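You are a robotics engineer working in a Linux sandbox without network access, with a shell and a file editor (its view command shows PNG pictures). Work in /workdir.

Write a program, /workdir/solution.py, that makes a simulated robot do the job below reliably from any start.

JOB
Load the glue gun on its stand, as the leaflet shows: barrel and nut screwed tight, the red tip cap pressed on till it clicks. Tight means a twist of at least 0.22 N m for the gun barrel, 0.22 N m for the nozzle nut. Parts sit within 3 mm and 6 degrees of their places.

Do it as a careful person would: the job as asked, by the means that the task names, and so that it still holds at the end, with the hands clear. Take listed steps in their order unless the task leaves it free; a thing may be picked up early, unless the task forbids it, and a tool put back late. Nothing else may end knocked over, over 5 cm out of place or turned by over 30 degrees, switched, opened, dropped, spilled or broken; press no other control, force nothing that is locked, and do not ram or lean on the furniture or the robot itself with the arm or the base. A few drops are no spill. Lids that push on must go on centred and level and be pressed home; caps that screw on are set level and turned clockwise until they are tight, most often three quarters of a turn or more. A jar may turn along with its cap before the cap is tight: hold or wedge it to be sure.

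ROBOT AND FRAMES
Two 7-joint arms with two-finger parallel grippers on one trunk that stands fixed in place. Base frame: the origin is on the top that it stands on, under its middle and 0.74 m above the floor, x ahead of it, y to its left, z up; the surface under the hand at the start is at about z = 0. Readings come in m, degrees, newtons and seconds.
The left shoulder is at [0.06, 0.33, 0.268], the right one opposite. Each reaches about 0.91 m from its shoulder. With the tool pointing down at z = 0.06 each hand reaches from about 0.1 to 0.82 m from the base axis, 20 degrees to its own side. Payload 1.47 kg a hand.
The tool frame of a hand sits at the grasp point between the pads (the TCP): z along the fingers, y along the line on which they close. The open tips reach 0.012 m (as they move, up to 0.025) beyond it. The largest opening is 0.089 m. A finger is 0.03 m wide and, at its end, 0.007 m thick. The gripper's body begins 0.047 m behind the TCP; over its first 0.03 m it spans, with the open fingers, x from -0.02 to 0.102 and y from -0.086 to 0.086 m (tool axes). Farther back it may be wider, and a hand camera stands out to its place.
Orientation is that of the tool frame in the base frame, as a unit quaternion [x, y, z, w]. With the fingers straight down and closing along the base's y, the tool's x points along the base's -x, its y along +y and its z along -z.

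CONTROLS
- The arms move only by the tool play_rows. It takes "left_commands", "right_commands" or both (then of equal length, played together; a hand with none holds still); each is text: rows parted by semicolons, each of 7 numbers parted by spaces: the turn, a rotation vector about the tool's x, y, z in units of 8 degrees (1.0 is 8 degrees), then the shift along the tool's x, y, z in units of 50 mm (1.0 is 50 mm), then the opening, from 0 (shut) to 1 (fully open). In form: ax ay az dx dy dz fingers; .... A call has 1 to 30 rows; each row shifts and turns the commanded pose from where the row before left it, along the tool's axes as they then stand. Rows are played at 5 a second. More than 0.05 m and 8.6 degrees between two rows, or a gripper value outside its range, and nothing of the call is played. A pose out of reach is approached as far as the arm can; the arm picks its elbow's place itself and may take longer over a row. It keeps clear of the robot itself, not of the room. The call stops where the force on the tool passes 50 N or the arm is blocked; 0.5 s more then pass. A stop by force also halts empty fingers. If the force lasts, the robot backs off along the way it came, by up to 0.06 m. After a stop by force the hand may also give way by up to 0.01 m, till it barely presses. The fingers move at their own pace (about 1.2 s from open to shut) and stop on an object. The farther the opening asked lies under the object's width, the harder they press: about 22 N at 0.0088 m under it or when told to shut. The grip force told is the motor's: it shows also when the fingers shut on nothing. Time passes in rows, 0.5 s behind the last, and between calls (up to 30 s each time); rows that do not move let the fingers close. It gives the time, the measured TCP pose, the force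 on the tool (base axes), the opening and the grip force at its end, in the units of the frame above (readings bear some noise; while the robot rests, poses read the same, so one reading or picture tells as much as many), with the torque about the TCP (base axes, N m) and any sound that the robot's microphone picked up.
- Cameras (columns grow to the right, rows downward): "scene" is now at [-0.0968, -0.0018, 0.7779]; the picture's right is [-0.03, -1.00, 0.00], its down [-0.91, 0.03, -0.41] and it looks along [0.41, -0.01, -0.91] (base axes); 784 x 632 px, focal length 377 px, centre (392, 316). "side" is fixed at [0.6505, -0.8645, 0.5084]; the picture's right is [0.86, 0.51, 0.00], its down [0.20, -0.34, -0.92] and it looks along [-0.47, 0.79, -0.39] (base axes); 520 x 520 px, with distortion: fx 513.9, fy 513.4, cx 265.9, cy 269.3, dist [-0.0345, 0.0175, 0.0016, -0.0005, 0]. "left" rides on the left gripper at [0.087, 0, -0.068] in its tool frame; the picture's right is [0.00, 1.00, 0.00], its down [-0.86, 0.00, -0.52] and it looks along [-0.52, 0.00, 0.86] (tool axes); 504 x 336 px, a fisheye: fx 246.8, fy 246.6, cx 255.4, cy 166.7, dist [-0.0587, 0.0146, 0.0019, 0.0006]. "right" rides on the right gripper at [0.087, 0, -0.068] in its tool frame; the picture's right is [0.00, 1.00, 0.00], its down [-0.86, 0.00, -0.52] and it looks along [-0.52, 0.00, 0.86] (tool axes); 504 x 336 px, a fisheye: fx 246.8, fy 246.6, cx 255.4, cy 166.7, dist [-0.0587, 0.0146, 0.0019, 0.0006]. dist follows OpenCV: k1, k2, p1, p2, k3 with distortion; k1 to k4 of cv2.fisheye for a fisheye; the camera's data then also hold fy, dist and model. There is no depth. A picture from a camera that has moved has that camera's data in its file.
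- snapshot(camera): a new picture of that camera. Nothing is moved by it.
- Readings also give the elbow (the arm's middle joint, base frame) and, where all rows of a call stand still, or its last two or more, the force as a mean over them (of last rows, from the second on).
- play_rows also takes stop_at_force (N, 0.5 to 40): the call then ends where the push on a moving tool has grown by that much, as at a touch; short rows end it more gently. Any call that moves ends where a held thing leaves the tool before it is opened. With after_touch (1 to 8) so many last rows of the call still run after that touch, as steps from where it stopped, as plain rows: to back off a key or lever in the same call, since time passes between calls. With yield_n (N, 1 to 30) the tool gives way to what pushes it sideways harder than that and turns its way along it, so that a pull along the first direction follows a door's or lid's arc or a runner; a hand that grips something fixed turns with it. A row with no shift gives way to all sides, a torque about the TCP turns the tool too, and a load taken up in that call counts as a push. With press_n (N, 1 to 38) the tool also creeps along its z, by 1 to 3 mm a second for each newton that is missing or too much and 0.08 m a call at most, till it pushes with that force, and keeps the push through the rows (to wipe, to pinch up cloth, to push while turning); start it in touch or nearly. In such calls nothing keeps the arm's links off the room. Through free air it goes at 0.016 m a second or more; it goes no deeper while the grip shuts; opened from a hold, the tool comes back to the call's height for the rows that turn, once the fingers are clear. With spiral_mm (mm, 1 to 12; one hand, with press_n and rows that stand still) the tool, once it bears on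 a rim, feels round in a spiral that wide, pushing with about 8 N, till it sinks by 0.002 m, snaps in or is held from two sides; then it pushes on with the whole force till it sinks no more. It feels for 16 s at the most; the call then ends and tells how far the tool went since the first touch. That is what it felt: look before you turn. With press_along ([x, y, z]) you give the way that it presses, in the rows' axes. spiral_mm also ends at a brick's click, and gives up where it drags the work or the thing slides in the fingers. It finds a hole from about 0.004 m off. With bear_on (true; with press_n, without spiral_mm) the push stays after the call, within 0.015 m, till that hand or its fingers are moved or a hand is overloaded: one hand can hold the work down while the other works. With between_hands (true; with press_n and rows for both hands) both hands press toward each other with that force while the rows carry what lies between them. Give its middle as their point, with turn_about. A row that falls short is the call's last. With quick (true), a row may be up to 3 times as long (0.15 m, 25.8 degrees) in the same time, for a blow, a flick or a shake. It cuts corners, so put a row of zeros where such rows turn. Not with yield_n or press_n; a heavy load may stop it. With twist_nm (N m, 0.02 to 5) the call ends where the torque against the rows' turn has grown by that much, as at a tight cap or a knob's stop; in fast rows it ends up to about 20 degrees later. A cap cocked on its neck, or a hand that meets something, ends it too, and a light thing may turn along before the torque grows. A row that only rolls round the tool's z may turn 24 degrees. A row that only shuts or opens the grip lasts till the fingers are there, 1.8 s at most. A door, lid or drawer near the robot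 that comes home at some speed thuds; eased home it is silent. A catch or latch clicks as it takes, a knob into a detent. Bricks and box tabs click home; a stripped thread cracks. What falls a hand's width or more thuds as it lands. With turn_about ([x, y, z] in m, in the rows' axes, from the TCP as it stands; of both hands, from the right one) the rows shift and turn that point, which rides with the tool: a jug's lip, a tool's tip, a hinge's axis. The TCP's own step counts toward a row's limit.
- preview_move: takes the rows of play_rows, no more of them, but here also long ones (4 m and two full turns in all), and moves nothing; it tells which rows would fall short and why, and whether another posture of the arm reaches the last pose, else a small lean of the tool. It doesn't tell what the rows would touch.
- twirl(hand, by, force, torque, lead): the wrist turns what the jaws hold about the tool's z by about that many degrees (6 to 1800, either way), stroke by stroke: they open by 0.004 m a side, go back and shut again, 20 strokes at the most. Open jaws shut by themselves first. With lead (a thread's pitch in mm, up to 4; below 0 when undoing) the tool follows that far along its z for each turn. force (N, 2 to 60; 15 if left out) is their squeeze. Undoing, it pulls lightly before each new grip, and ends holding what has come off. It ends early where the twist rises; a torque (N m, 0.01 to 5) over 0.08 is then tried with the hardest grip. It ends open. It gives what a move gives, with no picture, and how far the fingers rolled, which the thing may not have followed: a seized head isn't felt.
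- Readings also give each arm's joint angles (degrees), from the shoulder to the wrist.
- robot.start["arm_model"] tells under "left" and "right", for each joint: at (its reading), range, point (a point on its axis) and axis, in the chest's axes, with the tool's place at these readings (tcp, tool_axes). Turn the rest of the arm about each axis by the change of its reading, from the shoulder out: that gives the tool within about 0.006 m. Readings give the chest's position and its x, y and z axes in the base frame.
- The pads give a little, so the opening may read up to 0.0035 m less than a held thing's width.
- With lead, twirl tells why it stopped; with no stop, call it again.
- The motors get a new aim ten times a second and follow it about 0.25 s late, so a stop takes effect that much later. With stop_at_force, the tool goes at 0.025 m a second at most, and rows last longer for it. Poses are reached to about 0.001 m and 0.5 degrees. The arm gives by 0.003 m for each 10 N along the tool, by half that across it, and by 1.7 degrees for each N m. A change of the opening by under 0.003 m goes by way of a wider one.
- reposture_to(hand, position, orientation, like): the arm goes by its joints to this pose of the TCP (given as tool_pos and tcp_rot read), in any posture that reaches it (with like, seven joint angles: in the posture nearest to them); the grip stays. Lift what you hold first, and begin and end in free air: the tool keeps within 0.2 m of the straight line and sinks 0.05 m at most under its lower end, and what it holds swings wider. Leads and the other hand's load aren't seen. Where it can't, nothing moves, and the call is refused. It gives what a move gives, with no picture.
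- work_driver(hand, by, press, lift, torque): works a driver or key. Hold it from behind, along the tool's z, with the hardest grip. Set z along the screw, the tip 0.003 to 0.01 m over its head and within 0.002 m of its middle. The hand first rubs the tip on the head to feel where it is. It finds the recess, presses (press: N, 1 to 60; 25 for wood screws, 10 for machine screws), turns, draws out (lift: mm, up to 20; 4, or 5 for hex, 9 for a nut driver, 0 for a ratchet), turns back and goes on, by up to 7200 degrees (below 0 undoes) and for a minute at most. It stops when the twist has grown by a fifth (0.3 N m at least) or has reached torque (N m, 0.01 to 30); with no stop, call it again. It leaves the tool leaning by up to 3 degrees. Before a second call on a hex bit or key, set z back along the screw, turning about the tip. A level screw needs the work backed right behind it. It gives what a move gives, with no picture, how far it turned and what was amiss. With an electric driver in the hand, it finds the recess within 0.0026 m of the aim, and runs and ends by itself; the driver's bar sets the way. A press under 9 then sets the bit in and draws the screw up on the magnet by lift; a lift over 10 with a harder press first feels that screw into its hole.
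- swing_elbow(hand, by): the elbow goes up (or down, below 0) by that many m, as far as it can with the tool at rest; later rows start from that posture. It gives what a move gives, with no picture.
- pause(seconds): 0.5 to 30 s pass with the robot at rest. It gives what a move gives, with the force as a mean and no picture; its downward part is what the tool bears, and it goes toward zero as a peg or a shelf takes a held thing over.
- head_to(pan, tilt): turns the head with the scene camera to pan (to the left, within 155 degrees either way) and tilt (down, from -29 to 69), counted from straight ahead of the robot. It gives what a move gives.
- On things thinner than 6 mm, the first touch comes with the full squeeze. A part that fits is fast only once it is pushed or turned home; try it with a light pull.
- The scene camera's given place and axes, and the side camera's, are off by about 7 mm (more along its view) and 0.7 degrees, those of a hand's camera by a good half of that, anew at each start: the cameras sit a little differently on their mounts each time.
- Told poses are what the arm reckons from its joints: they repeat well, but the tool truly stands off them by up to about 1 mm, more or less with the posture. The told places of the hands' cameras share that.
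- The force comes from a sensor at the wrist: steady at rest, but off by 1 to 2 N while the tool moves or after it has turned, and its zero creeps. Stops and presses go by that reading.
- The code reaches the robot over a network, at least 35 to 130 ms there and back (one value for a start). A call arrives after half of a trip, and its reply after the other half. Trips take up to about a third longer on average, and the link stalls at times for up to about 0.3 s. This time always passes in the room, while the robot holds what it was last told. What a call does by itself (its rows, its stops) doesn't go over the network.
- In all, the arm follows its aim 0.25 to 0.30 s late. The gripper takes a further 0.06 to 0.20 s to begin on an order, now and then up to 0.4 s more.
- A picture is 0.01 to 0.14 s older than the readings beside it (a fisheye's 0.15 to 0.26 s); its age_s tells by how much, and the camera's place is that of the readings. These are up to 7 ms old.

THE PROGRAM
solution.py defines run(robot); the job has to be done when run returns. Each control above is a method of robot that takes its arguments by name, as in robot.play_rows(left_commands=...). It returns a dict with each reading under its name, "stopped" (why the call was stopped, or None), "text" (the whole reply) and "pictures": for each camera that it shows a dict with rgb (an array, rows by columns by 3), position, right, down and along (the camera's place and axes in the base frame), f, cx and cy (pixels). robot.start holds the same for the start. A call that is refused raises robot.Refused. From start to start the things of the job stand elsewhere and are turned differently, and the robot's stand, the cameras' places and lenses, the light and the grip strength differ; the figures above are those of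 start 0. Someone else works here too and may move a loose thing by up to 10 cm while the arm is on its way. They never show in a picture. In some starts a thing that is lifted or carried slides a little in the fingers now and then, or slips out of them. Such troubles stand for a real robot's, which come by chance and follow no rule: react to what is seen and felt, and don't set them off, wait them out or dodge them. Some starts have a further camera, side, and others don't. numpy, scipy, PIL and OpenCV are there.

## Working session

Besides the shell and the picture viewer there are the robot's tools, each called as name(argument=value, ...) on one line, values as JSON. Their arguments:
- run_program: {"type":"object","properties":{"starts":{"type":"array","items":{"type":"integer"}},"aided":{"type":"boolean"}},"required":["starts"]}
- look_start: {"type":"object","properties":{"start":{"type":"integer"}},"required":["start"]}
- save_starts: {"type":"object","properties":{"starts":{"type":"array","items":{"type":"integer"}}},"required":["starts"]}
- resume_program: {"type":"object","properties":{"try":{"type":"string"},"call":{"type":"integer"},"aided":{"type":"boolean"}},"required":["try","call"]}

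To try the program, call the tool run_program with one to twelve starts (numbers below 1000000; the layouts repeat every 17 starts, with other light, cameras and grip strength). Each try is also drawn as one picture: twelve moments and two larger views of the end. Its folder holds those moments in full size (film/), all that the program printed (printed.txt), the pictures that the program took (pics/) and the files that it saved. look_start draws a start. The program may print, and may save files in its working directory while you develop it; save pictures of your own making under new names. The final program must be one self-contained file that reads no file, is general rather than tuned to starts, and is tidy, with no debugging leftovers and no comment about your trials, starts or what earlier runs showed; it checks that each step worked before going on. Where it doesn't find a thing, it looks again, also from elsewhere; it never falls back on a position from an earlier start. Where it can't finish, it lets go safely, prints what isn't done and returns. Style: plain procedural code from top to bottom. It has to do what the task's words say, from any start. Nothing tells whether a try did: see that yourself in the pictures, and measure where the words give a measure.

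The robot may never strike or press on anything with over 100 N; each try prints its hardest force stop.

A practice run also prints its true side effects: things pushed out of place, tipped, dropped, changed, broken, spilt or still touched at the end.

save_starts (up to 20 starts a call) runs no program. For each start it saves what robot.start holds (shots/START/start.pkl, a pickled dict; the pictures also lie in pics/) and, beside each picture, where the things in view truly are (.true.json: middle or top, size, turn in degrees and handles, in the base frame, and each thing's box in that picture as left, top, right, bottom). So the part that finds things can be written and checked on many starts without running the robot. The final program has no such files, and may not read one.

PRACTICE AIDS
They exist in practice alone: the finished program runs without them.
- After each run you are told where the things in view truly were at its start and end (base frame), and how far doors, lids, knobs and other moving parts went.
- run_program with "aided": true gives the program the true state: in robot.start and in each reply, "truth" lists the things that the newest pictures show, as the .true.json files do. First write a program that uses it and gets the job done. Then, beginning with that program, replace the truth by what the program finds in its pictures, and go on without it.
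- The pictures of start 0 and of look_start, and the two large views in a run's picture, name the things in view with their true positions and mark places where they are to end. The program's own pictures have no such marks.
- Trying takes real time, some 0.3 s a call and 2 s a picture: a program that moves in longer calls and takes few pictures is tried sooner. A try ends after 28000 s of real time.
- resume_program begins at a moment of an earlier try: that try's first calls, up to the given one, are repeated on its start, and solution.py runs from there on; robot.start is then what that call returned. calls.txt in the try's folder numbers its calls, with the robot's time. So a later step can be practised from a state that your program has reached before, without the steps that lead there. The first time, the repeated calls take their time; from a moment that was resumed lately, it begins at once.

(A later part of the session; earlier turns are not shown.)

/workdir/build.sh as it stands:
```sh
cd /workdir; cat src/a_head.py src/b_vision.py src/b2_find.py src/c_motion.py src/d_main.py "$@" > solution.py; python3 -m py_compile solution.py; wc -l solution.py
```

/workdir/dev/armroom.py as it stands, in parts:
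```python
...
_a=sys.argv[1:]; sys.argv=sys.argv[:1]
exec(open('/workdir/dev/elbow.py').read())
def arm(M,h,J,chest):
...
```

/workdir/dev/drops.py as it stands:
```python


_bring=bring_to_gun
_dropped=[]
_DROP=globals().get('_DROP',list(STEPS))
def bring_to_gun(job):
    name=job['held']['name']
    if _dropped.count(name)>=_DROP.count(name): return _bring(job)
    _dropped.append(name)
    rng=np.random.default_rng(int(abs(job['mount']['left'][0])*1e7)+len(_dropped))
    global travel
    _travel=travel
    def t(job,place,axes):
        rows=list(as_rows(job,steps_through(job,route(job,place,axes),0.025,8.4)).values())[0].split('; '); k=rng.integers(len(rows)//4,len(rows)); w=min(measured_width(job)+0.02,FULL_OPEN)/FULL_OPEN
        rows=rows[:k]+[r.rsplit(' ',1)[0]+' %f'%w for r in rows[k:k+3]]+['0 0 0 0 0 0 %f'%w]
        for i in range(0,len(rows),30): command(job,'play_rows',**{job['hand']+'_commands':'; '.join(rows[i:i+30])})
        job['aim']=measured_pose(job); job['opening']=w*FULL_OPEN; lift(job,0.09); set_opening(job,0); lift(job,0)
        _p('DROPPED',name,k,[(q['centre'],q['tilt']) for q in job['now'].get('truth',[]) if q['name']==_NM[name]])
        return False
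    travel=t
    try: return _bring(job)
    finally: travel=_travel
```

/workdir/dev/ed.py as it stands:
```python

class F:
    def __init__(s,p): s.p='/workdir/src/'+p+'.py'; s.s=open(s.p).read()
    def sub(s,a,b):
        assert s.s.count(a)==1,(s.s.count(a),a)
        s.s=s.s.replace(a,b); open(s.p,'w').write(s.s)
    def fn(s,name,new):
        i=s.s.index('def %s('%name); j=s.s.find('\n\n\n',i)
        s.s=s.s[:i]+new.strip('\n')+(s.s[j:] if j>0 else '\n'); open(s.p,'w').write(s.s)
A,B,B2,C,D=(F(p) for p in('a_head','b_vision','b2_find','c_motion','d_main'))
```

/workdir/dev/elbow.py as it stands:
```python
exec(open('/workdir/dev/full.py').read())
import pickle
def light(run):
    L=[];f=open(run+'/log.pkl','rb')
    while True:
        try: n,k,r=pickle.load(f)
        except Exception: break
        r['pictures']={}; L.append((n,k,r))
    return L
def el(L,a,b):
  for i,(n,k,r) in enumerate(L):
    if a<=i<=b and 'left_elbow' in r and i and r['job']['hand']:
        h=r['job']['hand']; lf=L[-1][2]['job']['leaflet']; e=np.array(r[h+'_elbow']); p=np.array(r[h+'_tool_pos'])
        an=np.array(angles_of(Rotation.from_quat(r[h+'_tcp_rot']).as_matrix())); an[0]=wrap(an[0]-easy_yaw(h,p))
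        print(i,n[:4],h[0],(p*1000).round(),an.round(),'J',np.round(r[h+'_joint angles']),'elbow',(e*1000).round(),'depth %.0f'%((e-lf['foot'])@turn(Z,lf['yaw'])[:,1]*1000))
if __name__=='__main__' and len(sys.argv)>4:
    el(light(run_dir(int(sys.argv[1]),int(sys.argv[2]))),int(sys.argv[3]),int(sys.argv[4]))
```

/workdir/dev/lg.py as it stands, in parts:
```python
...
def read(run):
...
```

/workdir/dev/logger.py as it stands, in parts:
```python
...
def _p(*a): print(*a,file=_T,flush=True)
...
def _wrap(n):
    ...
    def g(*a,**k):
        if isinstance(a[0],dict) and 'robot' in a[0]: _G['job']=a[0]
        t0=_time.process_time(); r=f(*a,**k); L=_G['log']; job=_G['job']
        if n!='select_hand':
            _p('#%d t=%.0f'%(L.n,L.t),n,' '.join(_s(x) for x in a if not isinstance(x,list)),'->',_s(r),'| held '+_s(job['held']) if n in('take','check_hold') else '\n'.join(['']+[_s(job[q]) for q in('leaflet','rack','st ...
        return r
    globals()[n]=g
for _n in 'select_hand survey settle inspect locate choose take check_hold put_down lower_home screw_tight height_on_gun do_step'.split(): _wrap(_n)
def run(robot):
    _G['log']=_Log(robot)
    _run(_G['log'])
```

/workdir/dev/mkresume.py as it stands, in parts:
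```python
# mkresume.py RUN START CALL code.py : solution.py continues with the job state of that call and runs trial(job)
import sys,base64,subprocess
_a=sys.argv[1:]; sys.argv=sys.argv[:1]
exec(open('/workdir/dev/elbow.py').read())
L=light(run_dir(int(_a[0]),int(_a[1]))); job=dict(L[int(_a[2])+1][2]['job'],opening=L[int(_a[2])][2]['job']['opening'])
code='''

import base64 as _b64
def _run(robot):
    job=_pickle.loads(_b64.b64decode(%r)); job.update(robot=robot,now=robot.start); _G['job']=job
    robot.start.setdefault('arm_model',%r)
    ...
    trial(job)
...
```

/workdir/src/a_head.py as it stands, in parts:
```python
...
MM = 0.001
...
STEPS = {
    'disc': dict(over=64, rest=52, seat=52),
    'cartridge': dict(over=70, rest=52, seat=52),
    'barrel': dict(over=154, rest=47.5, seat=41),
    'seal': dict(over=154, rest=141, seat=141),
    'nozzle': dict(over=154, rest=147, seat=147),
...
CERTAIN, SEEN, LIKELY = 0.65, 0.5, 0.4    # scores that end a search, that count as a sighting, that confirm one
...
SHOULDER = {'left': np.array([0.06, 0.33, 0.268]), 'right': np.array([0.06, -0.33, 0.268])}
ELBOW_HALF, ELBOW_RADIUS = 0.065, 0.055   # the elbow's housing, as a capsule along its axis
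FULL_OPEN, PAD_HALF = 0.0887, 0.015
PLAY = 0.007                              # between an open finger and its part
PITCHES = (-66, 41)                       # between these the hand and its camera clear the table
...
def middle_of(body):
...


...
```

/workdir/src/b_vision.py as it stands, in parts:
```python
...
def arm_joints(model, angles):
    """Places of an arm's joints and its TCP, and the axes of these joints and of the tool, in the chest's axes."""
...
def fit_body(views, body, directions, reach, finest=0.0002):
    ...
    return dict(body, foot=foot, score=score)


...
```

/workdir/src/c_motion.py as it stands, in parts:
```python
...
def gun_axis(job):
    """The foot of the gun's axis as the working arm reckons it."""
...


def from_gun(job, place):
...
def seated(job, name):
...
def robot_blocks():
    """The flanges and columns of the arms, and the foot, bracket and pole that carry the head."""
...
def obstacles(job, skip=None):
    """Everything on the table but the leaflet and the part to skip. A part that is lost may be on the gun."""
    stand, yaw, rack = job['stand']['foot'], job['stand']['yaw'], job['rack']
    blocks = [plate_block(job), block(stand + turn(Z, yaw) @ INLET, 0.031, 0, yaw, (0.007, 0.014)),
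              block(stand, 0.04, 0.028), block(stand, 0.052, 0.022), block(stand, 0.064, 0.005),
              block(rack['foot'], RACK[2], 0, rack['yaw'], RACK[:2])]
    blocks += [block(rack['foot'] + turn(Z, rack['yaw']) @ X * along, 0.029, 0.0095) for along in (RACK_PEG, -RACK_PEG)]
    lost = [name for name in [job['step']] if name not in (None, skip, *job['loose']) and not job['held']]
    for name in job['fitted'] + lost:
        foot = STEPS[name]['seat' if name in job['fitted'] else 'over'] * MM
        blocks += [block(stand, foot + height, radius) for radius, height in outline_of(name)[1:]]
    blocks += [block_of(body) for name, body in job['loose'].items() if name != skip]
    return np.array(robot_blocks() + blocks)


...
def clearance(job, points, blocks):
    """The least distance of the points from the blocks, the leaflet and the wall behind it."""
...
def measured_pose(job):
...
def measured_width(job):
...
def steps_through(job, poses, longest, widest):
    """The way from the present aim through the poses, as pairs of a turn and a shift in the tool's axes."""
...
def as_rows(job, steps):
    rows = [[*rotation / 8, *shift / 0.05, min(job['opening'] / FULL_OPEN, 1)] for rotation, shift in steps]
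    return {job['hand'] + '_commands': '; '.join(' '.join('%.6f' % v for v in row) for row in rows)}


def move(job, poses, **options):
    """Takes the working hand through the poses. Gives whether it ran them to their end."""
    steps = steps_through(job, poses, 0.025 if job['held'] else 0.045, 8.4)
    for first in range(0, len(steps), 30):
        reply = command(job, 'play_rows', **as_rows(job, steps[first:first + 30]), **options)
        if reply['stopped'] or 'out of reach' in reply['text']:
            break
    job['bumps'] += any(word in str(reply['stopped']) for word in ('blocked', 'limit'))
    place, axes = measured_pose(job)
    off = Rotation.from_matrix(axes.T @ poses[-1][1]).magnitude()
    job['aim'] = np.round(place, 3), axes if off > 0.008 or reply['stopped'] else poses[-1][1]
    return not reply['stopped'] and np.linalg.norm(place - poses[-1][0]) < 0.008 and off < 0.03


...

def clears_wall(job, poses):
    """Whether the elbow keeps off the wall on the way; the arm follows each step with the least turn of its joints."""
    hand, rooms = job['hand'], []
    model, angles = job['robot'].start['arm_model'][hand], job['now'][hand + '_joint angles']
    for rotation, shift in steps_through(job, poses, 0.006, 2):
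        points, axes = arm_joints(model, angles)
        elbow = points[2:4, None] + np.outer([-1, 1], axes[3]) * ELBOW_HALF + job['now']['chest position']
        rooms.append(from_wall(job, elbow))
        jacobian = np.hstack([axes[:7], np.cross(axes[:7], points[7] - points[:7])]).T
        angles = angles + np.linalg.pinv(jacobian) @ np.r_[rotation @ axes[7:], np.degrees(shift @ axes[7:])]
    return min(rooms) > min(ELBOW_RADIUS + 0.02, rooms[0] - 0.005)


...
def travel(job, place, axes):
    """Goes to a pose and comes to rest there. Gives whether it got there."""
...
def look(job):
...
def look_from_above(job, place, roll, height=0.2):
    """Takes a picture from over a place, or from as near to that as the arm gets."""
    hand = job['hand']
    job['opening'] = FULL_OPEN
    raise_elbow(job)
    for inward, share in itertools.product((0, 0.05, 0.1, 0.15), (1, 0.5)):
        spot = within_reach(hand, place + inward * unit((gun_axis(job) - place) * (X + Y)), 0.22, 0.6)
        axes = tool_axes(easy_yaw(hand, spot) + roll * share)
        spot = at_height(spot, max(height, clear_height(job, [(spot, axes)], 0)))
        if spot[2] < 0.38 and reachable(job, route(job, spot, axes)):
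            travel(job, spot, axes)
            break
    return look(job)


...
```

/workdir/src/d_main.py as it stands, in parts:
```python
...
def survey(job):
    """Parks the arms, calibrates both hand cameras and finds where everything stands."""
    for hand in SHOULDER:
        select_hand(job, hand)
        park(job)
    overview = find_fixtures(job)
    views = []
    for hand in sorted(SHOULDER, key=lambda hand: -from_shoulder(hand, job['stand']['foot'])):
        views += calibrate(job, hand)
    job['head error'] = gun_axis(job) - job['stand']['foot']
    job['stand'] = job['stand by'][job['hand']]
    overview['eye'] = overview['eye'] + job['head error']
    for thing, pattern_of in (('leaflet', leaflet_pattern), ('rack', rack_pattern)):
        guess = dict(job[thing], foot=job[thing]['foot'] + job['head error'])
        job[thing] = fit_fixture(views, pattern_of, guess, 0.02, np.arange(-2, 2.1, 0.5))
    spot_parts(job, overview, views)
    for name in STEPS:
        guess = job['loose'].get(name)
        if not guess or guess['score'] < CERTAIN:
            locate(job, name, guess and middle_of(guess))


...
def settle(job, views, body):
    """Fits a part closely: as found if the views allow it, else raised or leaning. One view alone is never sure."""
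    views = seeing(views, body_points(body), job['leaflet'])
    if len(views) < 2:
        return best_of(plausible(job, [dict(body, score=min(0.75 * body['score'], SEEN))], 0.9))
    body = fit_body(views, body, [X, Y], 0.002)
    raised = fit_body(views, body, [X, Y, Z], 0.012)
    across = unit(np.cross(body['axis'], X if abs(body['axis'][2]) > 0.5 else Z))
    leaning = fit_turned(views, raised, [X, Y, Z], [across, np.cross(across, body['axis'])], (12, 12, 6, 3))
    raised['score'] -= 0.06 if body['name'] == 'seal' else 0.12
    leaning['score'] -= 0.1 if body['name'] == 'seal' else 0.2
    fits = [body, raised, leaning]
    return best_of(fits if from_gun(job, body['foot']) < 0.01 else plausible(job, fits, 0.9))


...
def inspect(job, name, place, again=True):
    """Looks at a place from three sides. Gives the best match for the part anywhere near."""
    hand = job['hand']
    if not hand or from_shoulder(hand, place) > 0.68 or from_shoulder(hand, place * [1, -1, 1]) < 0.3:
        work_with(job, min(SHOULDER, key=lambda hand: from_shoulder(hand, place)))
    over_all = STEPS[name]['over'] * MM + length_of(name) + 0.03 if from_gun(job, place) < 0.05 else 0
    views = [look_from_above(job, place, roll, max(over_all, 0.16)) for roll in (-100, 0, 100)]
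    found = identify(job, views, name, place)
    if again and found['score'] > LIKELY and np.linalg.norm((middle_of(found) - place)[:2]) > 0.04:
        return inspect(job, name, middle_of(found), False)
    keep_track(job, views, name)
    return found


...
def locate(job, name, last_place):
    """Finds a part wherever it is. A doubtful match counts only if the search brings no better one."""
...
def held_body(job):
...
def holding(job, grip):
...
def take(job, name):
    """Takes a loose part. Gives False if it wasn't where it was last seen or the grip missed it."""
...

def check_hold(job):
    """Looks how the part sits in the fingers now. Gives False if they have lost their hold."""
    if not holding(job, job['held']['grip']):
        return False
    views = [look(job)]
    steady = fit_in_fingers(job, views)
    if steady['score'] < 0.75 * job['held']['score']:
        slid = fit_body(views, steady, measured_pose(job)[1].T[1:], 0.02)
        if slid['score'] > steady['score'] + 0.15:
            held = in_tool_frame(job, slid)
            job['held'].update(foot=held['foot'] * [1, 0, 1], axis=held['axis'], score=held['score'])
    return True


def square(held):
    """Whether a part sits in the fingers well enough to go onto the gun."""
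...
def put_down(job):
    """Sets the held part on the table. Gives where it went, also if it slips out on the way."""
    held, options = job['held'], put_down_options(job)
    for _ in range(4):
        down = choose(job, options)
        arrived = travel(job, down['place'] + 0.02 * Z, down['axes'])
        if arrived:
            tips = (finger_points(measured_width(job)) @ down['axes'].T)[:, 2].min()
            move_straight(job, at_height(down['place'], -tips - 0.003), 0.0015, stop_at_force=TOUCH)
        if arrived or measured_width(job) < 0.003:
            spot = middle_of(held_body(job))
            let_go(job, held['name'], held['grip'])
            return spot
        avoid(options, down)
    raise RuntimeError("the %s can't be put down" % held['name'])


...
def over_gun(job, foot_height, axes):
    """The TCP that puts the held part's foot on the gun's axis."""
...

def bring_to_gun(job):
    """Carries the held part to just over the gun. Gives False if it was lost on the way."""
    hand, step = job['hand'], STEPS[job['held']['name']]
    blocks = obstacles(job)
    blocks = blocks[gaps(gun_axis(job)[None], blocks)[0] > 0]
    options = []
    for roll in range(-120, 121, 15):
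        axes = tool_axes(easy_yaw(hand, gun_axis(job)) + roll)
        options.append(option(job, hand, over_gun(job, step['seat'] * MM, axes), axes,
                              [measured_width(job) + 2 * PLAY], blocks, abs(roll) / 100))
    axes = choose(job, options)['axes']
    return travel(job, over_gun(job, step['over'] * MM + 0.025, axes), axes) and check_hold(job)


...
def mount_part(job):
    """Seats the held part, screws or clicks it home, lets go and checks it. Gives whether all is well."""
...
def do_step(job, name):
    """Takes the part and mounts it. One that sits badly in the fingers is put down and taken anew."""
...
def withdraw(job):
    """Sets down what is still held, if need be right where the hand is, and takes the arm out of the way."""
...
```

View /tmp/m.png

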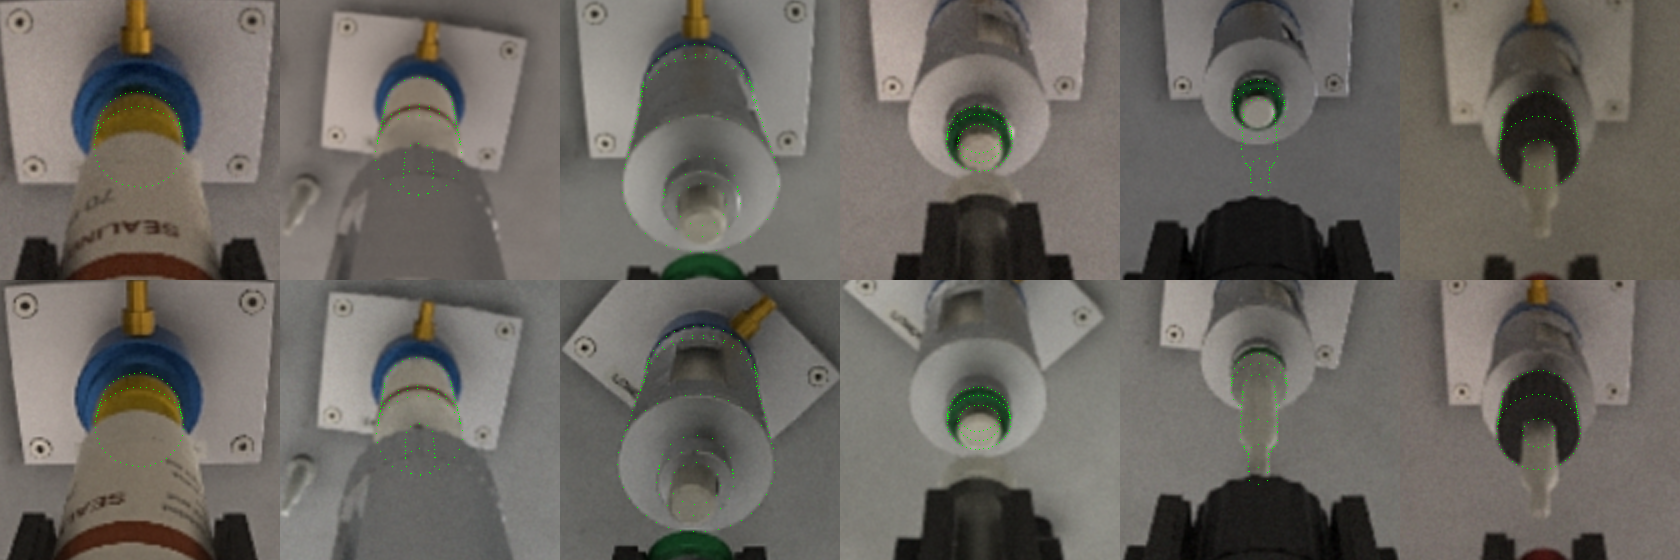

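```bash
cd /workdir && cat > /tmp/e.py <<'E'
exec(open('/workdir/dev/ed.py').read())
A.sub("""ELBOW_HALF, ELBOW_RADIUS = 0.065, 0.055   # the elbow's housing, as a capsule along its axis
""","""ELBOW_HALF, ELBOW_RADIUS = 0.065, 0.055   # the elbow's housing, as a capsule along its axis
FOREARM, FOREARM_RADIUS = 0.34, 0.045
""")
C.sub("""    lost = [name for name in [job['step']] if name not in (None, skip, *job['loose']) and not job['held']]
""","""    known = [skip, *job['fitted'], *job['loose'], job['held'] and job['held']['name']]
    lost = [name for name in STEPS if job['step'] and name not in known]
""")
C.fn('clears_wall','''
def arm_keeps_clear(job, poses):
    """Whether the elbow and the forearm keep clear on the way. The arm takes each step with the least joint motion."""
    hand, rooms, blocks = job['hand'], [], obstacles(job)[len(robot_blocks()):]
    model, angles = job['robot'].start['arm_model'][hand], job['now'][hand + '_joint angles']
    for rotation, shift in steps_through(job, poses, 0.006, 2):
        joints, axes = arm_joints(model, angles)
        joints += job['now']['chest position']
        elbow = np.vstack(joints[2:4, None] + np.outer([-1, 0, 1], axes[3]) * ELBOW_HALF)
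        forearm = np.vstack([joints[5] - np.outer(np.linspace(0, FOREARM, 15), axes[4]), joints[6]])
        rooms.append(min(min(clearance(job, points, blocks), points[:, 2].min()) - needed
                         for points, needed in ((elbow, ELBOW_RADIUS + 0.02), (forearm, FOREARM_RADIUS + 0.01))))
        jacobian = np.hstack([axes[:7], np.cross(axes[:7], joints[7] - joints[:7])]).T
        angles = angles + np.linalg.pinv(jacobian) @ np.r_[rotation @ axes[7:], np.degrees(shift @ axes[7:])]
    return min(rooms) > min(0, rooms[0] - 0.005)
''')
C.s=C.s.replace('clears_wall','arm_keeps_clear')
C.sub('''    """Takes a picture from over a place, or from as near to that as the arm gets."""
    hand = job['hand']
''','''    """Takes a picture from over a place, or from as near to that as the hand gets ahead of its shoulder."""
    hand, place = job['hand'], place + max(0.1 - place[0], 0) * X
''')
D.sub("    body = fit_body(views, body, [X, Y], 0.002)\n","    body = fit_body(views, body, [X, Y], 0.012)\n")
D.sub("""        return inspect(job, name, middle_of(found), False)
""","""        closer = inspect(job, name, middle_of(found), False)
        confirmed = closer['score'] > LIKELY and np.linalg.norm(closer['foot'] - found['foot']) < 0.005
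        return dict(closer, score=max(closer['score'], found['score'] * confirmed))
""")
D.sub('''def check_hold(job):
    """Looks how the part sits in the fingers now. Gives False if they have lost their hold."""
    if not holding(job, job['held']['grip']):
        return False
    views = [look(job)]
''','''def check_hold(job, views):
    """Notes how the part sits in the fingers now. Gives False if they have lost their hold."""
    if not holding(job, job['held']['grip']):
        return False
''')
D.sub('''def bring_to_gun(job):
    """Carries the held part to just over the gun. Gives False if it was lost on the way."""
''','''def check_gun(job, views):
    """Whether the part that was mounted last is still in its place. If not, its step counts as not done."""
    across = measured_pose(job)[1][:, 1]
    if job['fitted'] and fit_body(views, seated(job, job['fitted'][-1]), [Z, across], 0.003)['score'] < LIKELY:
        print('The %s is no longer in its place.' % job['fitted'].pop())
        return False
    return True


def bring_to_gun(job):
    """Carries the held part to just over the gun. Gives whether both are ready for it to go on."""
''')
D.sub("""    return travel(job, over_gun(job, step['over'] * MM + 0.025, axes), axes) and check_hold(job)
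""","""    if not travel(job, over_gun(job, step['over'] * MM + 0.025, axes), axes):
        return False
    views = [look(job)]
    return check_hold(job, views) and square(job['held']) and check_gun(job, views)
""")
D.fn('do_step','''
def try_step(job, name):
    """Takes the part and mounts it. If that goes wrong, it is put down or searched for, ready for the next try."""
    place = middle_of(job['loose'][name])
    if take(job, name):
        on_gun = from_gun(job, held_body(job)['foot']) < 0.003
        if square(job['held']) and (on_gun or bring_to_gun(job)) and mount_part(job):
            job['fitted'].append(name)
            job['heard'] = ''
            return
        if job['held'] and measured_width(job) > 0.003:
            place = put_down(job)
        else:
            place, job['held'] = measured_pose(job)[0], None
    locate(job, name, place)


def load_gun(job):
    """Works through the leaflet's steps, always at the first one that isn't done."""
    tries = dict.fromkeys(STEPS, 0)
    while len(job['fitted']) < len(STEPS):
        name = job['step'] = list(STEPS)[len(job['fitted'])]
        tries[name] += 1
        if tries[name] > 12:
            raise RuntimeError("the %s won't go on" % name)
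        if name not in job['loose']:
            locate(job, name, gun_axis(job))
        try_step(job, name)
''')
D.sub("""        for name in STEPS:
            do_step(job, name)
""","""        load_gun(job)
""")
E
python3 /tmp/e.py; grep -n "clears_wall" src/*.py; grep -ln "do_step" dev/*.py dev/*.sh; cat dev/events.py dev/tr.sh; awk 'length>120{print FILENAME":"FNR}' src/*.py
```

```text
dev/events.py
dev/logger.py
import sys,glob,re
for run in sys.argv[1:]:
  for d in sorted(glob.glob('/workdir/runs/%03d_*'%int(run))):
    out=[];ev=[]
    for l in open(d+'/trace.txt'):
        w=l.split()
        if not w or not w[0].startswith('#'):
            if 'DROPPED' in l: ev.append('DROP')
            continue
        n=w[0][1:]
        if l.startswith(' '):
            if 'left the' in l or 'leaves' in l or 'slip' in l or 'no longer' in l: ev.append('SLIP@'+n)
            elif 'blocked' in l or 'limit' in l and 'short' not in l: ev.append('BLOCK@'+n)
            if 'thud' in l: ev.append('thud@'+n)
            if 'spiral' in l: ev.append('spiral')
            if 'OUT OF REACH' in l and 'swing' not in l: ev.append('OOR@'+n)
            continue
        f=w[2]
        if f=='take': ev.append('T' if '-> True' in l else 'miss@'+n)
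        elif f=='put_down': ev.append('put')
        elif f=='inspect': ev.append('i')
        elif f in('check_hold','lower_home','screw_tight') and '-> False' in l: ev.append(f+'!@'+n)
        elif f=='height_on_gun' and ('None' in l or abs(float(w[w.index('->')+1]))>0.0015): ev.append('h=%s'%w[w.index('->')+1])
        elif f=='do_step':
            if ev!=['T']: out.append(w[3]+': '+' '.join(ev))
            ev=[]
    print(d[-12:],' | '.join(out),('UNFINISHED '+' '.join(ev)) if ev else '')
# tr.sh run start from to
awk -v a=$3 -v b=$4 '{ if (match($0,/#[0-9]+/)) n=substr($0,RSTART+1,RLENGTH-1)+0; if (n>=a && n<=b) print }' /workdir/runs/$(printf %03d $1)_start$2/trace.txt | grep -v " picture " | sed -e "s/play_rows //; s/'stop_at_force'/sf/; s/stopped in row//; s/the force on the tool changed by as much as was asked.*/TOUCH/; s/  *cpu [0-9]$//; s/ None *$//" | sed -e "s/hand would fall short/SHORT/; s/(1 is at the shoulder)//; s/; another posture.*//" | cut -c1-${5:-190}
```

```bash
cd /workdir && python3 - <<'E'
exec(open('/workdir/dev/ed.py').read())
D.sub("""    for _ in range(4):
        down = choose""","""    for _ in range(6):
        down = choose""")
s=open('dev/logger.py').read().replace('height_on_gun do_step','height_on_gun check_gun mount_part try_step')
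s=s.replace("        if n!='select_hand':","        if n=='try_step':\n            if a[1] in job['fitted']: _p('#%d t=%.0f'%(L.n,L.t),'do_step ',a[1],'->')\n        elif n!='select_hand' and not(n in('check_gun','mount_part') and r):")
open('dev/logger.py','w').write(s)
s=open('dev/events.py').read().replace("('check_hold',","('check_gun','mount_part','check_hold',"); open('dev/events.py','w').write(s)
E
cat > dev/t_arm.py <<'E'
import sys
_a=sys.argv[1:]; sys.argv=sys.argv[:1]
exec(open('/workdir/dev/elbow.py').read())
import inspect as _i,types
src=open('/workdir/src/c_motion.py').read(); i=src.index('def arm_keeps_clear'); src=src[i:src.index('\n\n\n',i)]
exec(src.replace('arm_keeps_clear','akc').replace("        jacobian =","        JJ.append(angles)\n        jacobian =").replace('return min(rooms) > min(0, rooms[0] - 0.005)','return min(rooms),rooms[0]'))
def one(run):
    L=light(run); now=L[0][2]; out=[]; rob=types.SimpleNamespace(start=L[0][2])
    for i,(n,k,r) in enumerate(L):
        j=r.get('job',{})
        if n=='play_rows' and len(k)==1 and 'stand' in j:
            h=j['hand']; job=dict(j,now=now,robot=rob); p,a=job['aim']; poses=[]
            for row in k[h+'_commands'].split(';'):
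                v=np.array(row.split(),float); p=p+a@v[3:6]*.05; a=a@Rotation.from_rotvec(v[:3]*8,degrees=True).as_matrix(); poses.append((p,a))
            JJ.clear(); m,m0=akc(job,poses); j4=max(q[3] for q in JJ); bad='OOR'*('out of reach' in r['text'])+'BLOCK'*('blocked' in str(r['stopped']))
            err=np.abs(np.subtract(JJ[-1],r[h+'_joint angles'])).max()
            if m<0 or bad or j4>177: out.append('#%d %s %.0f%s%s%s %s'%(i,(j['step'] or '')[:3],m*1e3,'REJ'*(not m>min(0,m0-.005)),' j4=%.0f'%j4*int(j4>172),' err%.0f'%err*int(err>10),bad))
        if 'left_elbow' in r: now=r
    return run[-12:].replace('_start','.')+' '+'|'.join(out) if out else ''
JJ=[]
from multiprocessing import Pool
with Pool(2) as P: print('\n'.join(filter(None,P.map(one,sorted(sum([glob.glob('/workdir/runs/%03d_*'%int(a)) for a in _a],[]))))))
E
time OMP_NUM_THREADS=1 python3 dev/t_arm.py 23 26 27 28
```

```text
023.102 #123 bar -31 
023.104 #122 bar -33 
023.105 #98 bar -34 
023.106 #128 bar -32 
023.107 #275 bar -34 
023.108 #98 bar -33 
023.110 #43 dis -57REJ |#45 dis -56 |#47 dis -97 |#50 dis -97 |#54 dis -38 |#55 dis -38 |#59 car -12REJ |#66 car -13 |#69 car -54REJ |#78 bar -20REJ |#81 bar -44REJ |#83 bar -45 |#85 bar -55 |#88 bar -54 |#96 bar -40 |#103 sea -17REJ |#106 sea -18 |#109 sea -43REJ |#111 sea -44 |#113 sea -67 |#116 sea -67 |#133 noz -70 j4=172 |#136 noz -70 j4=172 |#146 nut -30REJ |#149 nut -53REJ |#151 nut -55 |#153 nut -79 |#156 nut -79 |#171 cap -49REJ |#173 cap -48 |#175 cap -91 |#178 cap -91 
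023.111 #124 bar -37 
023.112 #99 bar -35 
023.113 #101 bar -37 
023.116 #56 dis -28REJ |#58 dis -30 |#60 dis -78 |#63 dis -78 |#65 dis -50 |#66 dis -50 |#68 dis -24 |#81 dis -62REJ |#83 dis -63 |#85 dis -82 |#88 dis -82 |#162 bar -36 |#209 noz 60 j4=178 
023.117 #115 bar -35 
026.126 #67 dis -52REJ |#69 dis -56 |#71 dis -103 |#74 dis -103 |#75 dis -209REJ j4=175 err11 |#76 dis -193 |#78 dis -215 |#79 dis -215 |#81 dis -180 err30 |#88 dis -7REJ err28 |#92 dis -101 err82 OOR|#175 bar -34 
026.137 #108 bar -33 
026.140 #125 bar -34 
026.143 #67 dis -51REJ |#69 dis -55 |#71 dis -103 |#74 dis -103 |#75 dis -209REJ j4=175 |#76 dis -193 |#78 dis -216 |#79 dis -216 |#81 dis -181 err25 |#88 dis -6REJ err29 |#92 dis -100 err81 |#154 bar -36 
026.144 #69 dis -61REJ |#71 dis -58 |#73 dis -98 |#76 dis -98 |#80 dis -37 |#81 dis -37 |#85 car -7REJ |#92 car -10 |#95 car -53REJ |#104 bar -22REJ |#107 bar -41REJ |#109 bar -43 |#111 bar -49 |#114 bar -50 |#122 bar -39 |#129 sea -17REJ |#132 sea -18 |#135 sea -42REJ |#137 sea -42 |#139 sea -67 |#142 sea -66 |#159 noz -67 j4=173 |#162 noz -67 j4=173 |#172 nut -29REJ |#175 nut -53REJ |#177 nut -53 |#179 nut -78 |#182 nut -79 |#197 cap -48REJ |#199 cap -50 |#201 cap -92 |#204 cap -92 
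026.148 #40  -8REJ |#49  -77REJ |#50  -79 |#53  -53 |#56  -54 |#60 dis -78REJ |#63 dis -7REJ |#65 dis -9 |#67 dis -46 |#70 dis -44 |#75 dis -11 |#76 dis -12 |#80 car -4REJ |#83 car -0REJ |#85 car -2 |#87 car -47 |#90 car -70REJ |#102 bar -12REJ |#104 bar -11 |#106 bar -20 |#109 bar -20 |#118 bar -42 |#122 sea -1REJ |#125 sea -18REJ |#128 sea -19 |#131 sea -22 |#133 sea -24 |#135 sea -47 |#138 sea -59REJ |#147 noz -59REJ |#150 noz -60REJ |#152 noz -59 |#154 noz -65 |#157 noz -76REJ err24 |#159 noz -18 |#162 noz -12REJ |#165 noz -12 |#168 noz -32REJ |#169 noz -42REJ |#172 noz -42 |#175 noz -41 |#179 noz -41 |#182 noz -50REJ |#184 noz -50 |#186 noz -61 |#189 noz -61 |#203 nut -38REJ |#205 nut -36 |#207 nut -90 |#210 nut -90 |#225 cap -44REJ j4=175 |#227 cap -30 |#229 cap -79 j4=172 |#232 cap -78 j4=172 |#233 cap -38 |#235 cap -36 |#236 cap -36 |#238 cap -32REJ |#251 cap -42REJ |#253 cap -41 |#255 cap -84 |#258 cap -83 
026.151 #98 bar -34 
026.160 #47 dis -40REJ j4=172 |#49 dis -45 |#51 dis -90 j4=173 |#55 dis -106 j4=172 |#57 dis -107 |#58 dis -107 |#60 dis -73 |#129 bar -35 
026.167 #80 dis -28REJ |#82 dis -33 |#84 dis -78 |#87 dis -78 |#89 dis -50 |#90 dis -50 |#92 dis -24 |#189 bar -34 |#257 noz 59 j4=178 |#285 noz 46 j4=179 
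027.170 #136 bar -33 
027.171 #124 bar -35 
027.172 #125 bar -32 
027.173 #119 bar -35 
027.174 #125 bar -34 
027.175 #109 bar -36 
027.176 #108 bar -34 
027.177 #67 dis -50REJ |#69 dis -55 |#71 dis -103 |#74 dis -103 |#75 dis -223REJ j4=175 err12 |#76 dis -193 |#78 dis -217 |#79 dis -217 |#81 dis -181 err24 |#88 dis -3REJ err28 |#92 dis -97 err82 OOR|#216 bar -34 
027.178 #56 dis -58REJ |#58 dis -57 |#60 dis -98 |#63 dis -98 |#68 dis -38 |#69 dis -38 |#73 car -7REJ |#80 car -9 |#83 car -32REJ err28 |#111 car -15 |#114 car -33REJ |#123 bar -21REJ |#126 bar -42REJ |#128 bar -44 |#130 bar -53 |#133 bar -53 |#141 bar -38 |#148 sea -16REJ |#151 sea -17 |#154 sea -42REJ |#156 sea -42 |#158 sea -69 |#161 sea -69 |#177 noz -69 j4=173 |#180 noz -69 j4=173 |#190 nut -30REJ |#193 nut -54REJ |#195 nut -53 |#197 nut -79 |#200 nut -80 |#217 cap -47REJ |#219 cap -49 |#221 cap -93 |#224 cap -92 
027.179 #100 bar -34 
027.180 #84 dis 40 j4=178 |#90 dis 147 j4=177 err17 |#165 bar -34 
027.181 #117 bar -35 
028.182 #42  -6 |#52 dis -43REJ |#55 dis -5REJ |#58 dis -4 |#60 dis -45 |#63 dis -44 |#84 dis -49 |#86 dis -91 |#89 dis -91 |#94 dis -10 |#95 dis -10 |#99 car -3REJ |#102 car -2REJ |#105 car -1 |#107 car -53 |#110 car -69REJ |#140 car -2 |#142 car -73 |#145 car -72 j4=180 |#146 car -17REJ |#148 car -39 |#149 car -40 |#152 car -5 |#170 car -23 |#173 car -54REJ |#185 bar -13REJ |#188 bar -15 |#190 bar -25 |#193 bar -25 |#216 bar -17 |#219 bar -1 |#227 bar -40 |#234 sea -18REJ |#237 sea -19 |#240 sea -24REJ |#243 sea -26 |#245 sea -50 |#248 sea -61REJ |#313 sea -1REJ |#316 sea -1 |#322 sea -4REJ |#332 sea -115REJ |#335 sea -115 |#338 sea -113 |#341 sea -116 |#351 sea -20REJ |#352 sea -43REJ |#355 sea -46 |#358 sea -36 |#360 sea -67REJ 
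028.183 #301 bar -3 |#305 bar -83REJ |#309 bar -86REJ |#316 bar -33 err67 BLOCK|#332 bar -92REJ err96 BLOCK|#364 bar -64 err23 BLOCK|#365 bar -60 
028.184 #72 dis -29REJ |#76 dis -33 |#99 dis -60REJ |#102 dis -61 |#104 dis -104 |#107 dis -104 |#108 dis -35REJ |#110 dis -41 |#111 dis -41 |#113 dis -30 |#287 bar -34 |#376 noz 58 j4=178 |#560 cap 53 j4=177 
028.185 #270 bar -2REJ |#301 bar -34 |#582 cap 22 j4=181 err92 OOR|#588 cap -35REJ j4=175 err54 BLOCK|#594 cap -9 err159 |#595 cap -12REJ BLOCK|#599 cap -5 j4=175 err77 |#600 cap -2REJ |#604 cap -9 err18 
028.186 #121 dis 70 j4=177 |#122 dis 70 j4=178 |#157 car -67REJ |#160 car -68 |#163 car -69 |#167 car -72 |#170 car -116REJ |#173 car -114 |#175 car -179 |#178 car -179 |#179 car -206REJ |#181 car -202 |#182 car -202 |#185 car -213 err35 |#188 car -12REJ err13 |#192 car -47REJ err38 |#198 car -83 |#202 car -64REJ err11 |#205 car -91 |#207 car -129 |#211 car -84 err17 |#281 bar -166REJ |#284 bar -169 |#287 bar -171REJ |#289 bar -176 |#294 bar 105 j4=178 |#305 bar 31 j4=178 err48 |#368 bar -3REJ |#371 bar -22REJ |#374 bar -36REJ |#383 bar -18REJ |#432 bar -9REJ |#440 bar -22REJ |#477 bar -168REJ |#480 bar -171 |#483 bar -121REJ |#486 bar -120 |#490 bar -40 |#493 bar -40 |#496 bar -106REJ |#497 bar -125REJ |#501 bar -193REJ |#502 bar -124 |#505 bar -122 |#516 bar -11REJ |#519 bar -12 |#522 bar -11 |#528 bar -60REJ |#529 bar -69REJ |#532 bar -68 |#535 bar -70 |#539 bar -99REJ |#540 bar -71 |#543 bar -49REJ |#548 bar -56 |#551 bar -54 |#553 bar -64 |#554 bar -64 |#569 bar -35REJ |#572 bar -38 |#574 bar -59 |#577 bar -76REJ j4=176 |#578 bar -13REJ j4=178 |#580 bar -20 |#581 bar -20 |#584 bar -4 |#602 bar -18 |#605 bar -16REJ |#613 bar -35 
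028.187 #210 bar -31REJ |#219 bar -76REJ |#222 bar -73 |#225 bar -50 |#231 bar -62REJ |#241 bar -69REJ |#242 bar -64 |#245 bar -66 |#248 bar -41 |#250 bar -43REJ |#297 bar -10REJ |#301 bar -63REJ |#304 bar -114REJ |#307 bar -70 |#375 bar -2REJ |#381 bar -4REJ |#385 bar -39REJ |#386 bar -70REJ |#389 bar -69 |#392 bar -47 |#394 bar -49REJ |#449 bar -6 |#451 bar -93 |#454 bar -94 |#455 bar -99REJ err174 |#457 bar -175 |#458 bar -175 |#462 bar -225 err11 |#491 bar -35 |#788 cap -25REJ |#790 cap -20 |#791 cap -27 
real	0m34.896s
user	0m58.057s
sys	0m0.243s
```

```bash
cd /workdir && python3 - <<'E'
exec(open('/workdir/dev/ed.py').read())
A.sub("FOREARM, FOREARM_RADIUS = 0.34, 0.045\n","FOREARM_RADIUS = 0.045\n")
C.sub("""        forearm = np.vstack([joints[5] - np.outer(np.linspace(0, FOREARM, 15), axes[4]), joints[6]])
""","""        forearm = joints[5] + np.outer(np.linspace(0, (joints[3] - joints[5]) @ axes[4], 15), axes[4])
""")
E
time OMP_NUM_THREADS=1 python3 dev/t_arm.py 23 26 27 28 | cut -c1-700
```

```text
023.116 #209 noz 95 j4=178 
026.126 #76 dis -8 |#78 dis -0 |#79 dis -10REJ |#81 dis -17REJ err30 |#92 dis 133 err82 OOR
026.143 #76 dis -10 |#78 dis -3 |#79 dis -13REJ |#81 dis -19REJ err25 
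026.167 #257 noz 95 j4=178 |#285 noz 121 j4=179 
027.177 #75 dis -3REJ j4=175 err12 |#76 dis -11 |#78 dis -5 |#79 dis -14REJ |#81 dis -18 err24 |#92 dis 132 err82 OOR
027.180 #84 dis 130 j4=178 |#90 dis 190 j4=177 err17 
028.182 #145 car 129 j4=180 
028.183 #301 bar -3 |#305 bar -83REJ |#309 bar -86REJ |#316 bar -33 err67 BLOCK|#332 bar -92REJ err96 BLOCK|#364 bar -64 err23 BLOCK|#365 bar -60 
028.184 #376 noz 96 j4=178 |#560 cap 89 j4=177 
028.185 #582 cap 22 j4=181 err92 OOR|#588 cap -35REJ j4=175 err54 BLOCK|#594 cap -9 err159 |#595 cap -12REJ BLOCK|#599 cap -6 j4=175 err77 |#600 cap -2REJ |#604 cap -9 err18 
028.186 #121 dis 167 j4=177 |#122 dis 166 j4=178 |#294 bar 105 j4=178 |#305 bar 31 j4=178 err48 |#578 bar 150 j4=178 
028.187 #788 cap -25REJ |#790 cap -20 |#791 cap -27 
real	0m35.252s
user	0m58.414s
sys	0m0.212s
```

```bash
cd /workdir && python3 - <<'E'
exec(open('/workdir/dev/ed.py').read())
C.sub("rooms[0] - 0.005)","rooms[0] - 0.01)")
E
sed -i 's/rooms\[0\] - 0.005/rooms[0] - 0.01/; s/m0-.005/m0-.01/' dev/t_arm.py
cat > /tmp/trial.py <<'E'
def trial(job):
    try:
        load_gun(job); print('loaded')
    except RuntimeError as e: print('stopped',e)
    withdraw(job)
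E
python3 dev/mkresume.py 28 185 517 /tmp/trial.py
```

```text
1599 solution.py
```

resume_program(try="028_start185", call=517, aided=true)

```text
start 185: the program ran to its end; ended at 1808 s after 196 calls; force stops 0; side effects: none; picture: runs/029_start185/film.png
truly, at the start (base frame, m): pusher disc middle [0.417, -0.05, 0.009], turned 93.0 degrees; short glue cartridge middle [0.315, 0.042, 0.051], turned 53.0 degrees; neck seal middle [0.495, -0.217, 0.019], turned -24.0 degrees; bead nozzle middle [0.416, -0.25, 0.034], turned 9.0 degrees; gun barrel middle [0.148, 0.038, 0.05], turned 30.0 degrees; nozzle nut middle [0.16, -0.174, 0.015], turned -75.0 degrees; tip cap middle [0.529, -0.348, 0.01], turned -134.0 degrees; leaflet middle [0.5, 0.104, 0.133], turned -45.0 degrees
truly, at the end (base frame, m): pusher disc middle [0.281, -0.114, 0.061], turned 68.0 degrees; short glue cartridge middle [0.282, -0.115, 0.103], turned 48.0 degrees; neck seal middle [0.281, -0.115, 0.144], turned -125.0 degrees; bead nozzle middle [0.281, -0.114, 0.181], turned -118.0 degrees; gun barrel middle [0.281, -0.115, 0.091], turned -96.0 degrees; nozzle nut middle [0.281, -0.115, 0.147], turned 81.0 degrees; tip cap middle [0.281, -0.114, 0.213], turned -60.0 degrees
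The nozzle is no longer in its place.
loaded
```

```bash
cd /workdir && python3 dev/events.py 29; sh build.sh dev/logger.py dev/drops.py
```

```text
029_start185 nozzle: T check_gun!@15 put i i i T put i T put i T | nut: T put i T 
1608 solution.py
```

run_program(starts=[183,188,189,190,191,192,193,195], aided=true)

```text
start 183: the program ran to its end; ended at 1200 s after 536 calls; force stops 0; side effects: none; picture: runs/030_start183/film.png
truly, at the start (base frame, m): pusher disc middle [0.391, 0.085, 0.009], turned 49.0 degrees; short glue cartridge middle [0.379, -0.073, 0.051], turned -90.0 degrees; neck seal middle [0.398, -0.352, 0.027], turned -90.0 degrees; bead nozzle middle [0.317, -0.45, 0.034], turned 173.0 degrees; gun barrel middle [0.456, -0.096, 0.05], turned 137.0 degrees; nozzle nut middle [0.267, -0.083, 0.015], turned 60.0 degrees; tip cap middle [0.309, -0.305, 0.01], turned 125.0 degrees; leaflet middle [0.622, -0.158, 0.133], turned -90.0 degrees
truly, at the end (base frame, m): pusher disc middle [0.318, -0.18, 0.061], turned 35.0 degrees; short glue cartridge middle [0.318, -0.179, 0.103], turned -59.0 degrees; neck seal middle [0.318, -0.18, 0.144], turned 83.0 degrees; bead nozzle middle [0.318, -0.18, 0.181], turned 150.0 degrees; gun barrel middle [0.318, -0.18, 0.091], turned 109.0 degrees; nozzle nut middle [0.112, 0.269, 0.015], turned 14.0 degrees; tip cap middle [0.309, -0.305, 0.01], turned 125.0 degrees
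Stopped: neither hand gets there. Not done: nut, cap.

start 188: the program ran to its end; ended at 1250 s after 441 calls; force stops 0; side effects: none; picture: runs/030_start188/film.png
truly, at the start (base frame, m): pusher disc middle [0.343, -0.232, 0.009], turned 28.0 degrees; short glue cartridge middle [0.133, 0.114, 0.051], turned 17.0 degrees; neck seal middle [0.46, -0.18, 0.027], turned -45.0 degrees; bead nozzle middle [0.326, -0.335, 0.034], turned 174.0 degrees; gun barrel middle [0.461, -0.084, 0.05], turned -145.0 degrees; nozzle nut middle [0.355, -0.036, 0.015], turned 24.0 degrees; tip cap middle [0.286, -0.4, 0.01], turned 151.0 degrees; leaflet middle [0.541, 0.062, 0.133], turned -47.0 degrees
truly, at the end (base frame, m): pusher disc middle [0.282, -0.115, 0.061], turned -147.0 degrees; short glue cartridge middle [0.274, -0.107, 0.111], turned 15.0 degrees; neck seal middle [0.46, -0.18, 0.027], turned -45.0 degrees; bead nozzle middle [0.326, -0.335, 0.034], turned 174.0 degrees; gun barrel middle [0.461, -0.084, 0.05], turned -145.0 degrees; nozzle nut middle [0.355, -0.036, 0.015], turned 24.0 degrees; tip cap middle [0.286, -0.4, 0.01], turned 151.0 degrees
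The disc slipped out of the fingers.
Stopped: the cartridge is nowhere to be seen. Not done: cartridge, barrel, seal, nozzle, nut, cap.

start 189: the program ran to its end; ended at 1552 s after 667 calls; force stops 0; side effects: none; picture: runs/030_start189/film.png
truly, at the start (base frame, m): pusher disc middle [0.391, -0.08, 0.009], turned -102.0 degrees; short glue cartridge middle [0.144, -0.212, 0.051], turned 131.0 degrees; neck seal middle [0.482, -0.208, 0.015], turned -46.0 degrees; bead nozzle middle [0.349, -0.031, 0.034], turned 64.0 degrees; gun barrel middle [0.19, 0.036, 0.05], turned 3.0 degrees; nozzle nut middle [0.535, -0.325, 0.015], turned 168.0 degrees; tip cap middle [0.369, -0.185, 0.01], turned 144.0 degrees; leaflet middle [0.503, 0.086, 0.133], turned -43.0 degrees
truly, at the end (base frame, m): pusher disc middle [0.281, -0.114, 0.061], turned -147.0 degrees; short glue cartridge middle [0.281, -0.115, 0.103], turned 40.0 degrees; neck seal middle [0.282, -0.115, 0.144], turned 69.0 degrees; bead nozzle middle [0.282, -0.115, 0.181], turned 156.0 degrees; gun barrel middle [0.281, -0.115, 0.091], turned -24.0 degrees; nozzle nut middle [0.281, -0.115, 0.147], turned -54.0 degrees; tip cap middle [0.282, -0.115, 0.213], turned 171.0 degrees
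The disc slipped out of the fingers.
The glue gun is loaded.

start 190: the simulator could not run this start; take another

start 191: the program ran to its end; ended at 1481 s after 593 calls; force stops 0; side effects: none; picture: runs/030_start191/film.png
truly, at the start (base frame, m): pusher disc middle [0.169, -0.059, 0.009], turned -147.0 degrees; short glue cartridge middle [0.3, 0.029, 0.051], turned -105.0 degrees; neck seal middle [0.46, -0.18, 0.027], turned -45.0 degrees; bead nozzle middle [0.53, -0.168, 0.034], turned -32.0 degrees; gun barrel middle [0.155, 0.067, 0.05], turned -141.0 degrees; nozzle nut middle [0.403, -0.385, 0.015], turned -114.0 degrees; tip cap middle [0.405, -0.202, 0.01], turned -147.0 degrees; leaflet middle [0.52, 0.04, 0.133], turned -46.0 degrees
truly, at the end (base frame, m): pusher disc middle [0.282, -0.115, 0.061], turned 154.0 degrees; short glue cartridge middle [0.282, -0.115, 0.103], turned 3.0 degrees; neck seal middle [0.282, -0.115, 0.144], turned 99.0 degrees; bead nozzle middle [0.282, -0.115, 0.181], turned -13.0 degrees; gun barrel middle [0.281, -0.115, 0.091], turned 163.0 degrees; nozzle nut middle [0.281, -0.115, 0.147], turned 87.0 degrees; tip cap middle [0.282, -0.115, 0.213], turned -153.0 degrees
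The glue gun is loaded.

start 192: the program ran to its end; ended at 1266 s after 491 calls; force stops 0; side effects: none; picture: runs/030_start192/film.png
truly, at the start (base frame, m): pusher disc middle [0.115, -0.077, 0.009], turned -72.0 degrees; short glue cartridge middle [0.215, -0.038, 0.051], turned -23.0 degrees; neck seal middle [0.398, -0.252, 0.027], turned -90.0 degrees; bead nozzle middle [0.471, -0.244, 0.034], turned 50.0 degrees; gun barrel middle [0.384, 0.207, 0.05], turned -63.0 degrees; nozzle nut middle [0.452, -0.009, 0.015], turned 13.0 degrees; tip cap middle [0.264, -0.401, 0.01], turned 144.0 degrees; leaflet middle [0.613, -0.089, 0.133], turned -93.0 degrees
truly, at the end (base frame, m): pusher disc middle [0.318, -0.08, 0.061], turned -66.0 degrees; short glue cartridge middle [0.318, -0.08, 0.103], turned 84.0 degrees; neck seal middle [0.318, -0.08, 0.144], turned -1.0 degrees; bead nozzle middle [0.318, -0.08, 0.181], turned -77.0 degrees; gun barrel middle [0.318, -0.08, 0.091], turned -122.0 degrees; nozzle nut middle [0.318, -0.08, 0.147], turned -157.0 degrees; tip cap middle [0.318, -0.08, 0.213], turned -157.0 degrees
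The glue gun is loaded.

start 193: the program ran to its end; ended at 2507 s after 1050 calls; force stops 0; side effects: none; picture: runs/030_start193/film.png
truly, at the start (base frame, m): pusher disc middle [0.261, -0.171, 0.009], turned 66.0 degrees; short glue cartridge middle [0.46, -0.026, 0.051], turned 65.0 degrees; neck seal middle [0.398, -0.252, 0.027], turned -90.0 degrees; bead nozzle middle [0.35, -0.191, 0.034], turned -61.0 degrees; gun barrel middle [0.368, 0.228, 0.05], turned -16.0 degrees; nozzle nut middle [0.211, -0.252, 0.015], turned -146.0 degrees; tip cap middle [0.451, -0.127, 0.01], turned 160.0 degrees; leaflet middle [0.621, -0.055, 0.133], turned -89.0 degrees
truly, at the end (base frame, m): pusher disc middle [0.318, -0.08, 0.061], turned 14.0 degrees; short glue cartridge middle [0.318, -0.08, 0.103], turned 152.0 degrees; neck seal middle [0.318, -0.08, 0.144], turned -159.0 degrees; bead nozzle middle [0.318, -0.08, 0.181], turned -18.0 degrees; gun barrel middle [0.318, -0.08, 0.091], turned 169.0 degrees; nozzle nut middle [0.318, -0.08, 0.147], turned 170.0 degrees; tip cap middle [0.318, -0.08, 0.213], turned 109.0 degrees
The cartridge slipped out of the fingers.
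The cartridge slipped out of the fingers.
The cartridge slipped out of the fingers.
The nozzle slipped out of the fingers.
The glue gun is loaded.

start 195: the program ran to its end; ended at 1624 s after 674 calls; force stops 0; side effects: none; picture: runs/030_start195/film.png
truly, at the start (base frame, m): pusher disc middle [0.378, 0.266, 0.009], turned 149.0 degrees; short glue cartridge middle [0.521, 0.369, 0.051], turned 13.0 degrees; neck seal middle [0.212, -0.056, 0.015], turned -128.0 degrees; bead nozzle middle [0.301, 0.256, 0.034], turned 31.0 degrees; gun barrel middle [0.509, 0.193, 0.05], turned -22.0 degrees; nozzle nut middle [0.374, 0.054, 0.015], turned -5.0 degrees; tip cap middle [0.392, 0.216, 0.01], turned -121.0 degrees; leaflet middle [0.603, 0.021, 0.133], turned -132.0 degrees
truly, at the end (base frame, m): pusher disc middle [0.31, 0.143, 0.061], turned 21.0 degrees; short glue cartridge middle [0.31, 0.143, 0.103], turned -37.0 degrees; neck seal middle [0.309, 0.142, 0.144], turned -122.0 degrees; bead nozzle middle [0.31, 0.142, 0.181], turned 68.0 degrees; gun barrel middle [0.31, 0.143, 0.091], turned -29.0 degrees; nozzle nut middle [0.31, 0.143, 0.147], turned -85.0 degrees; tip cap middle [0.31, 0.142, 0.213], turned 13.0 degrees
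The disc slipped out of the fingers.
The glue gun is loaded.
```

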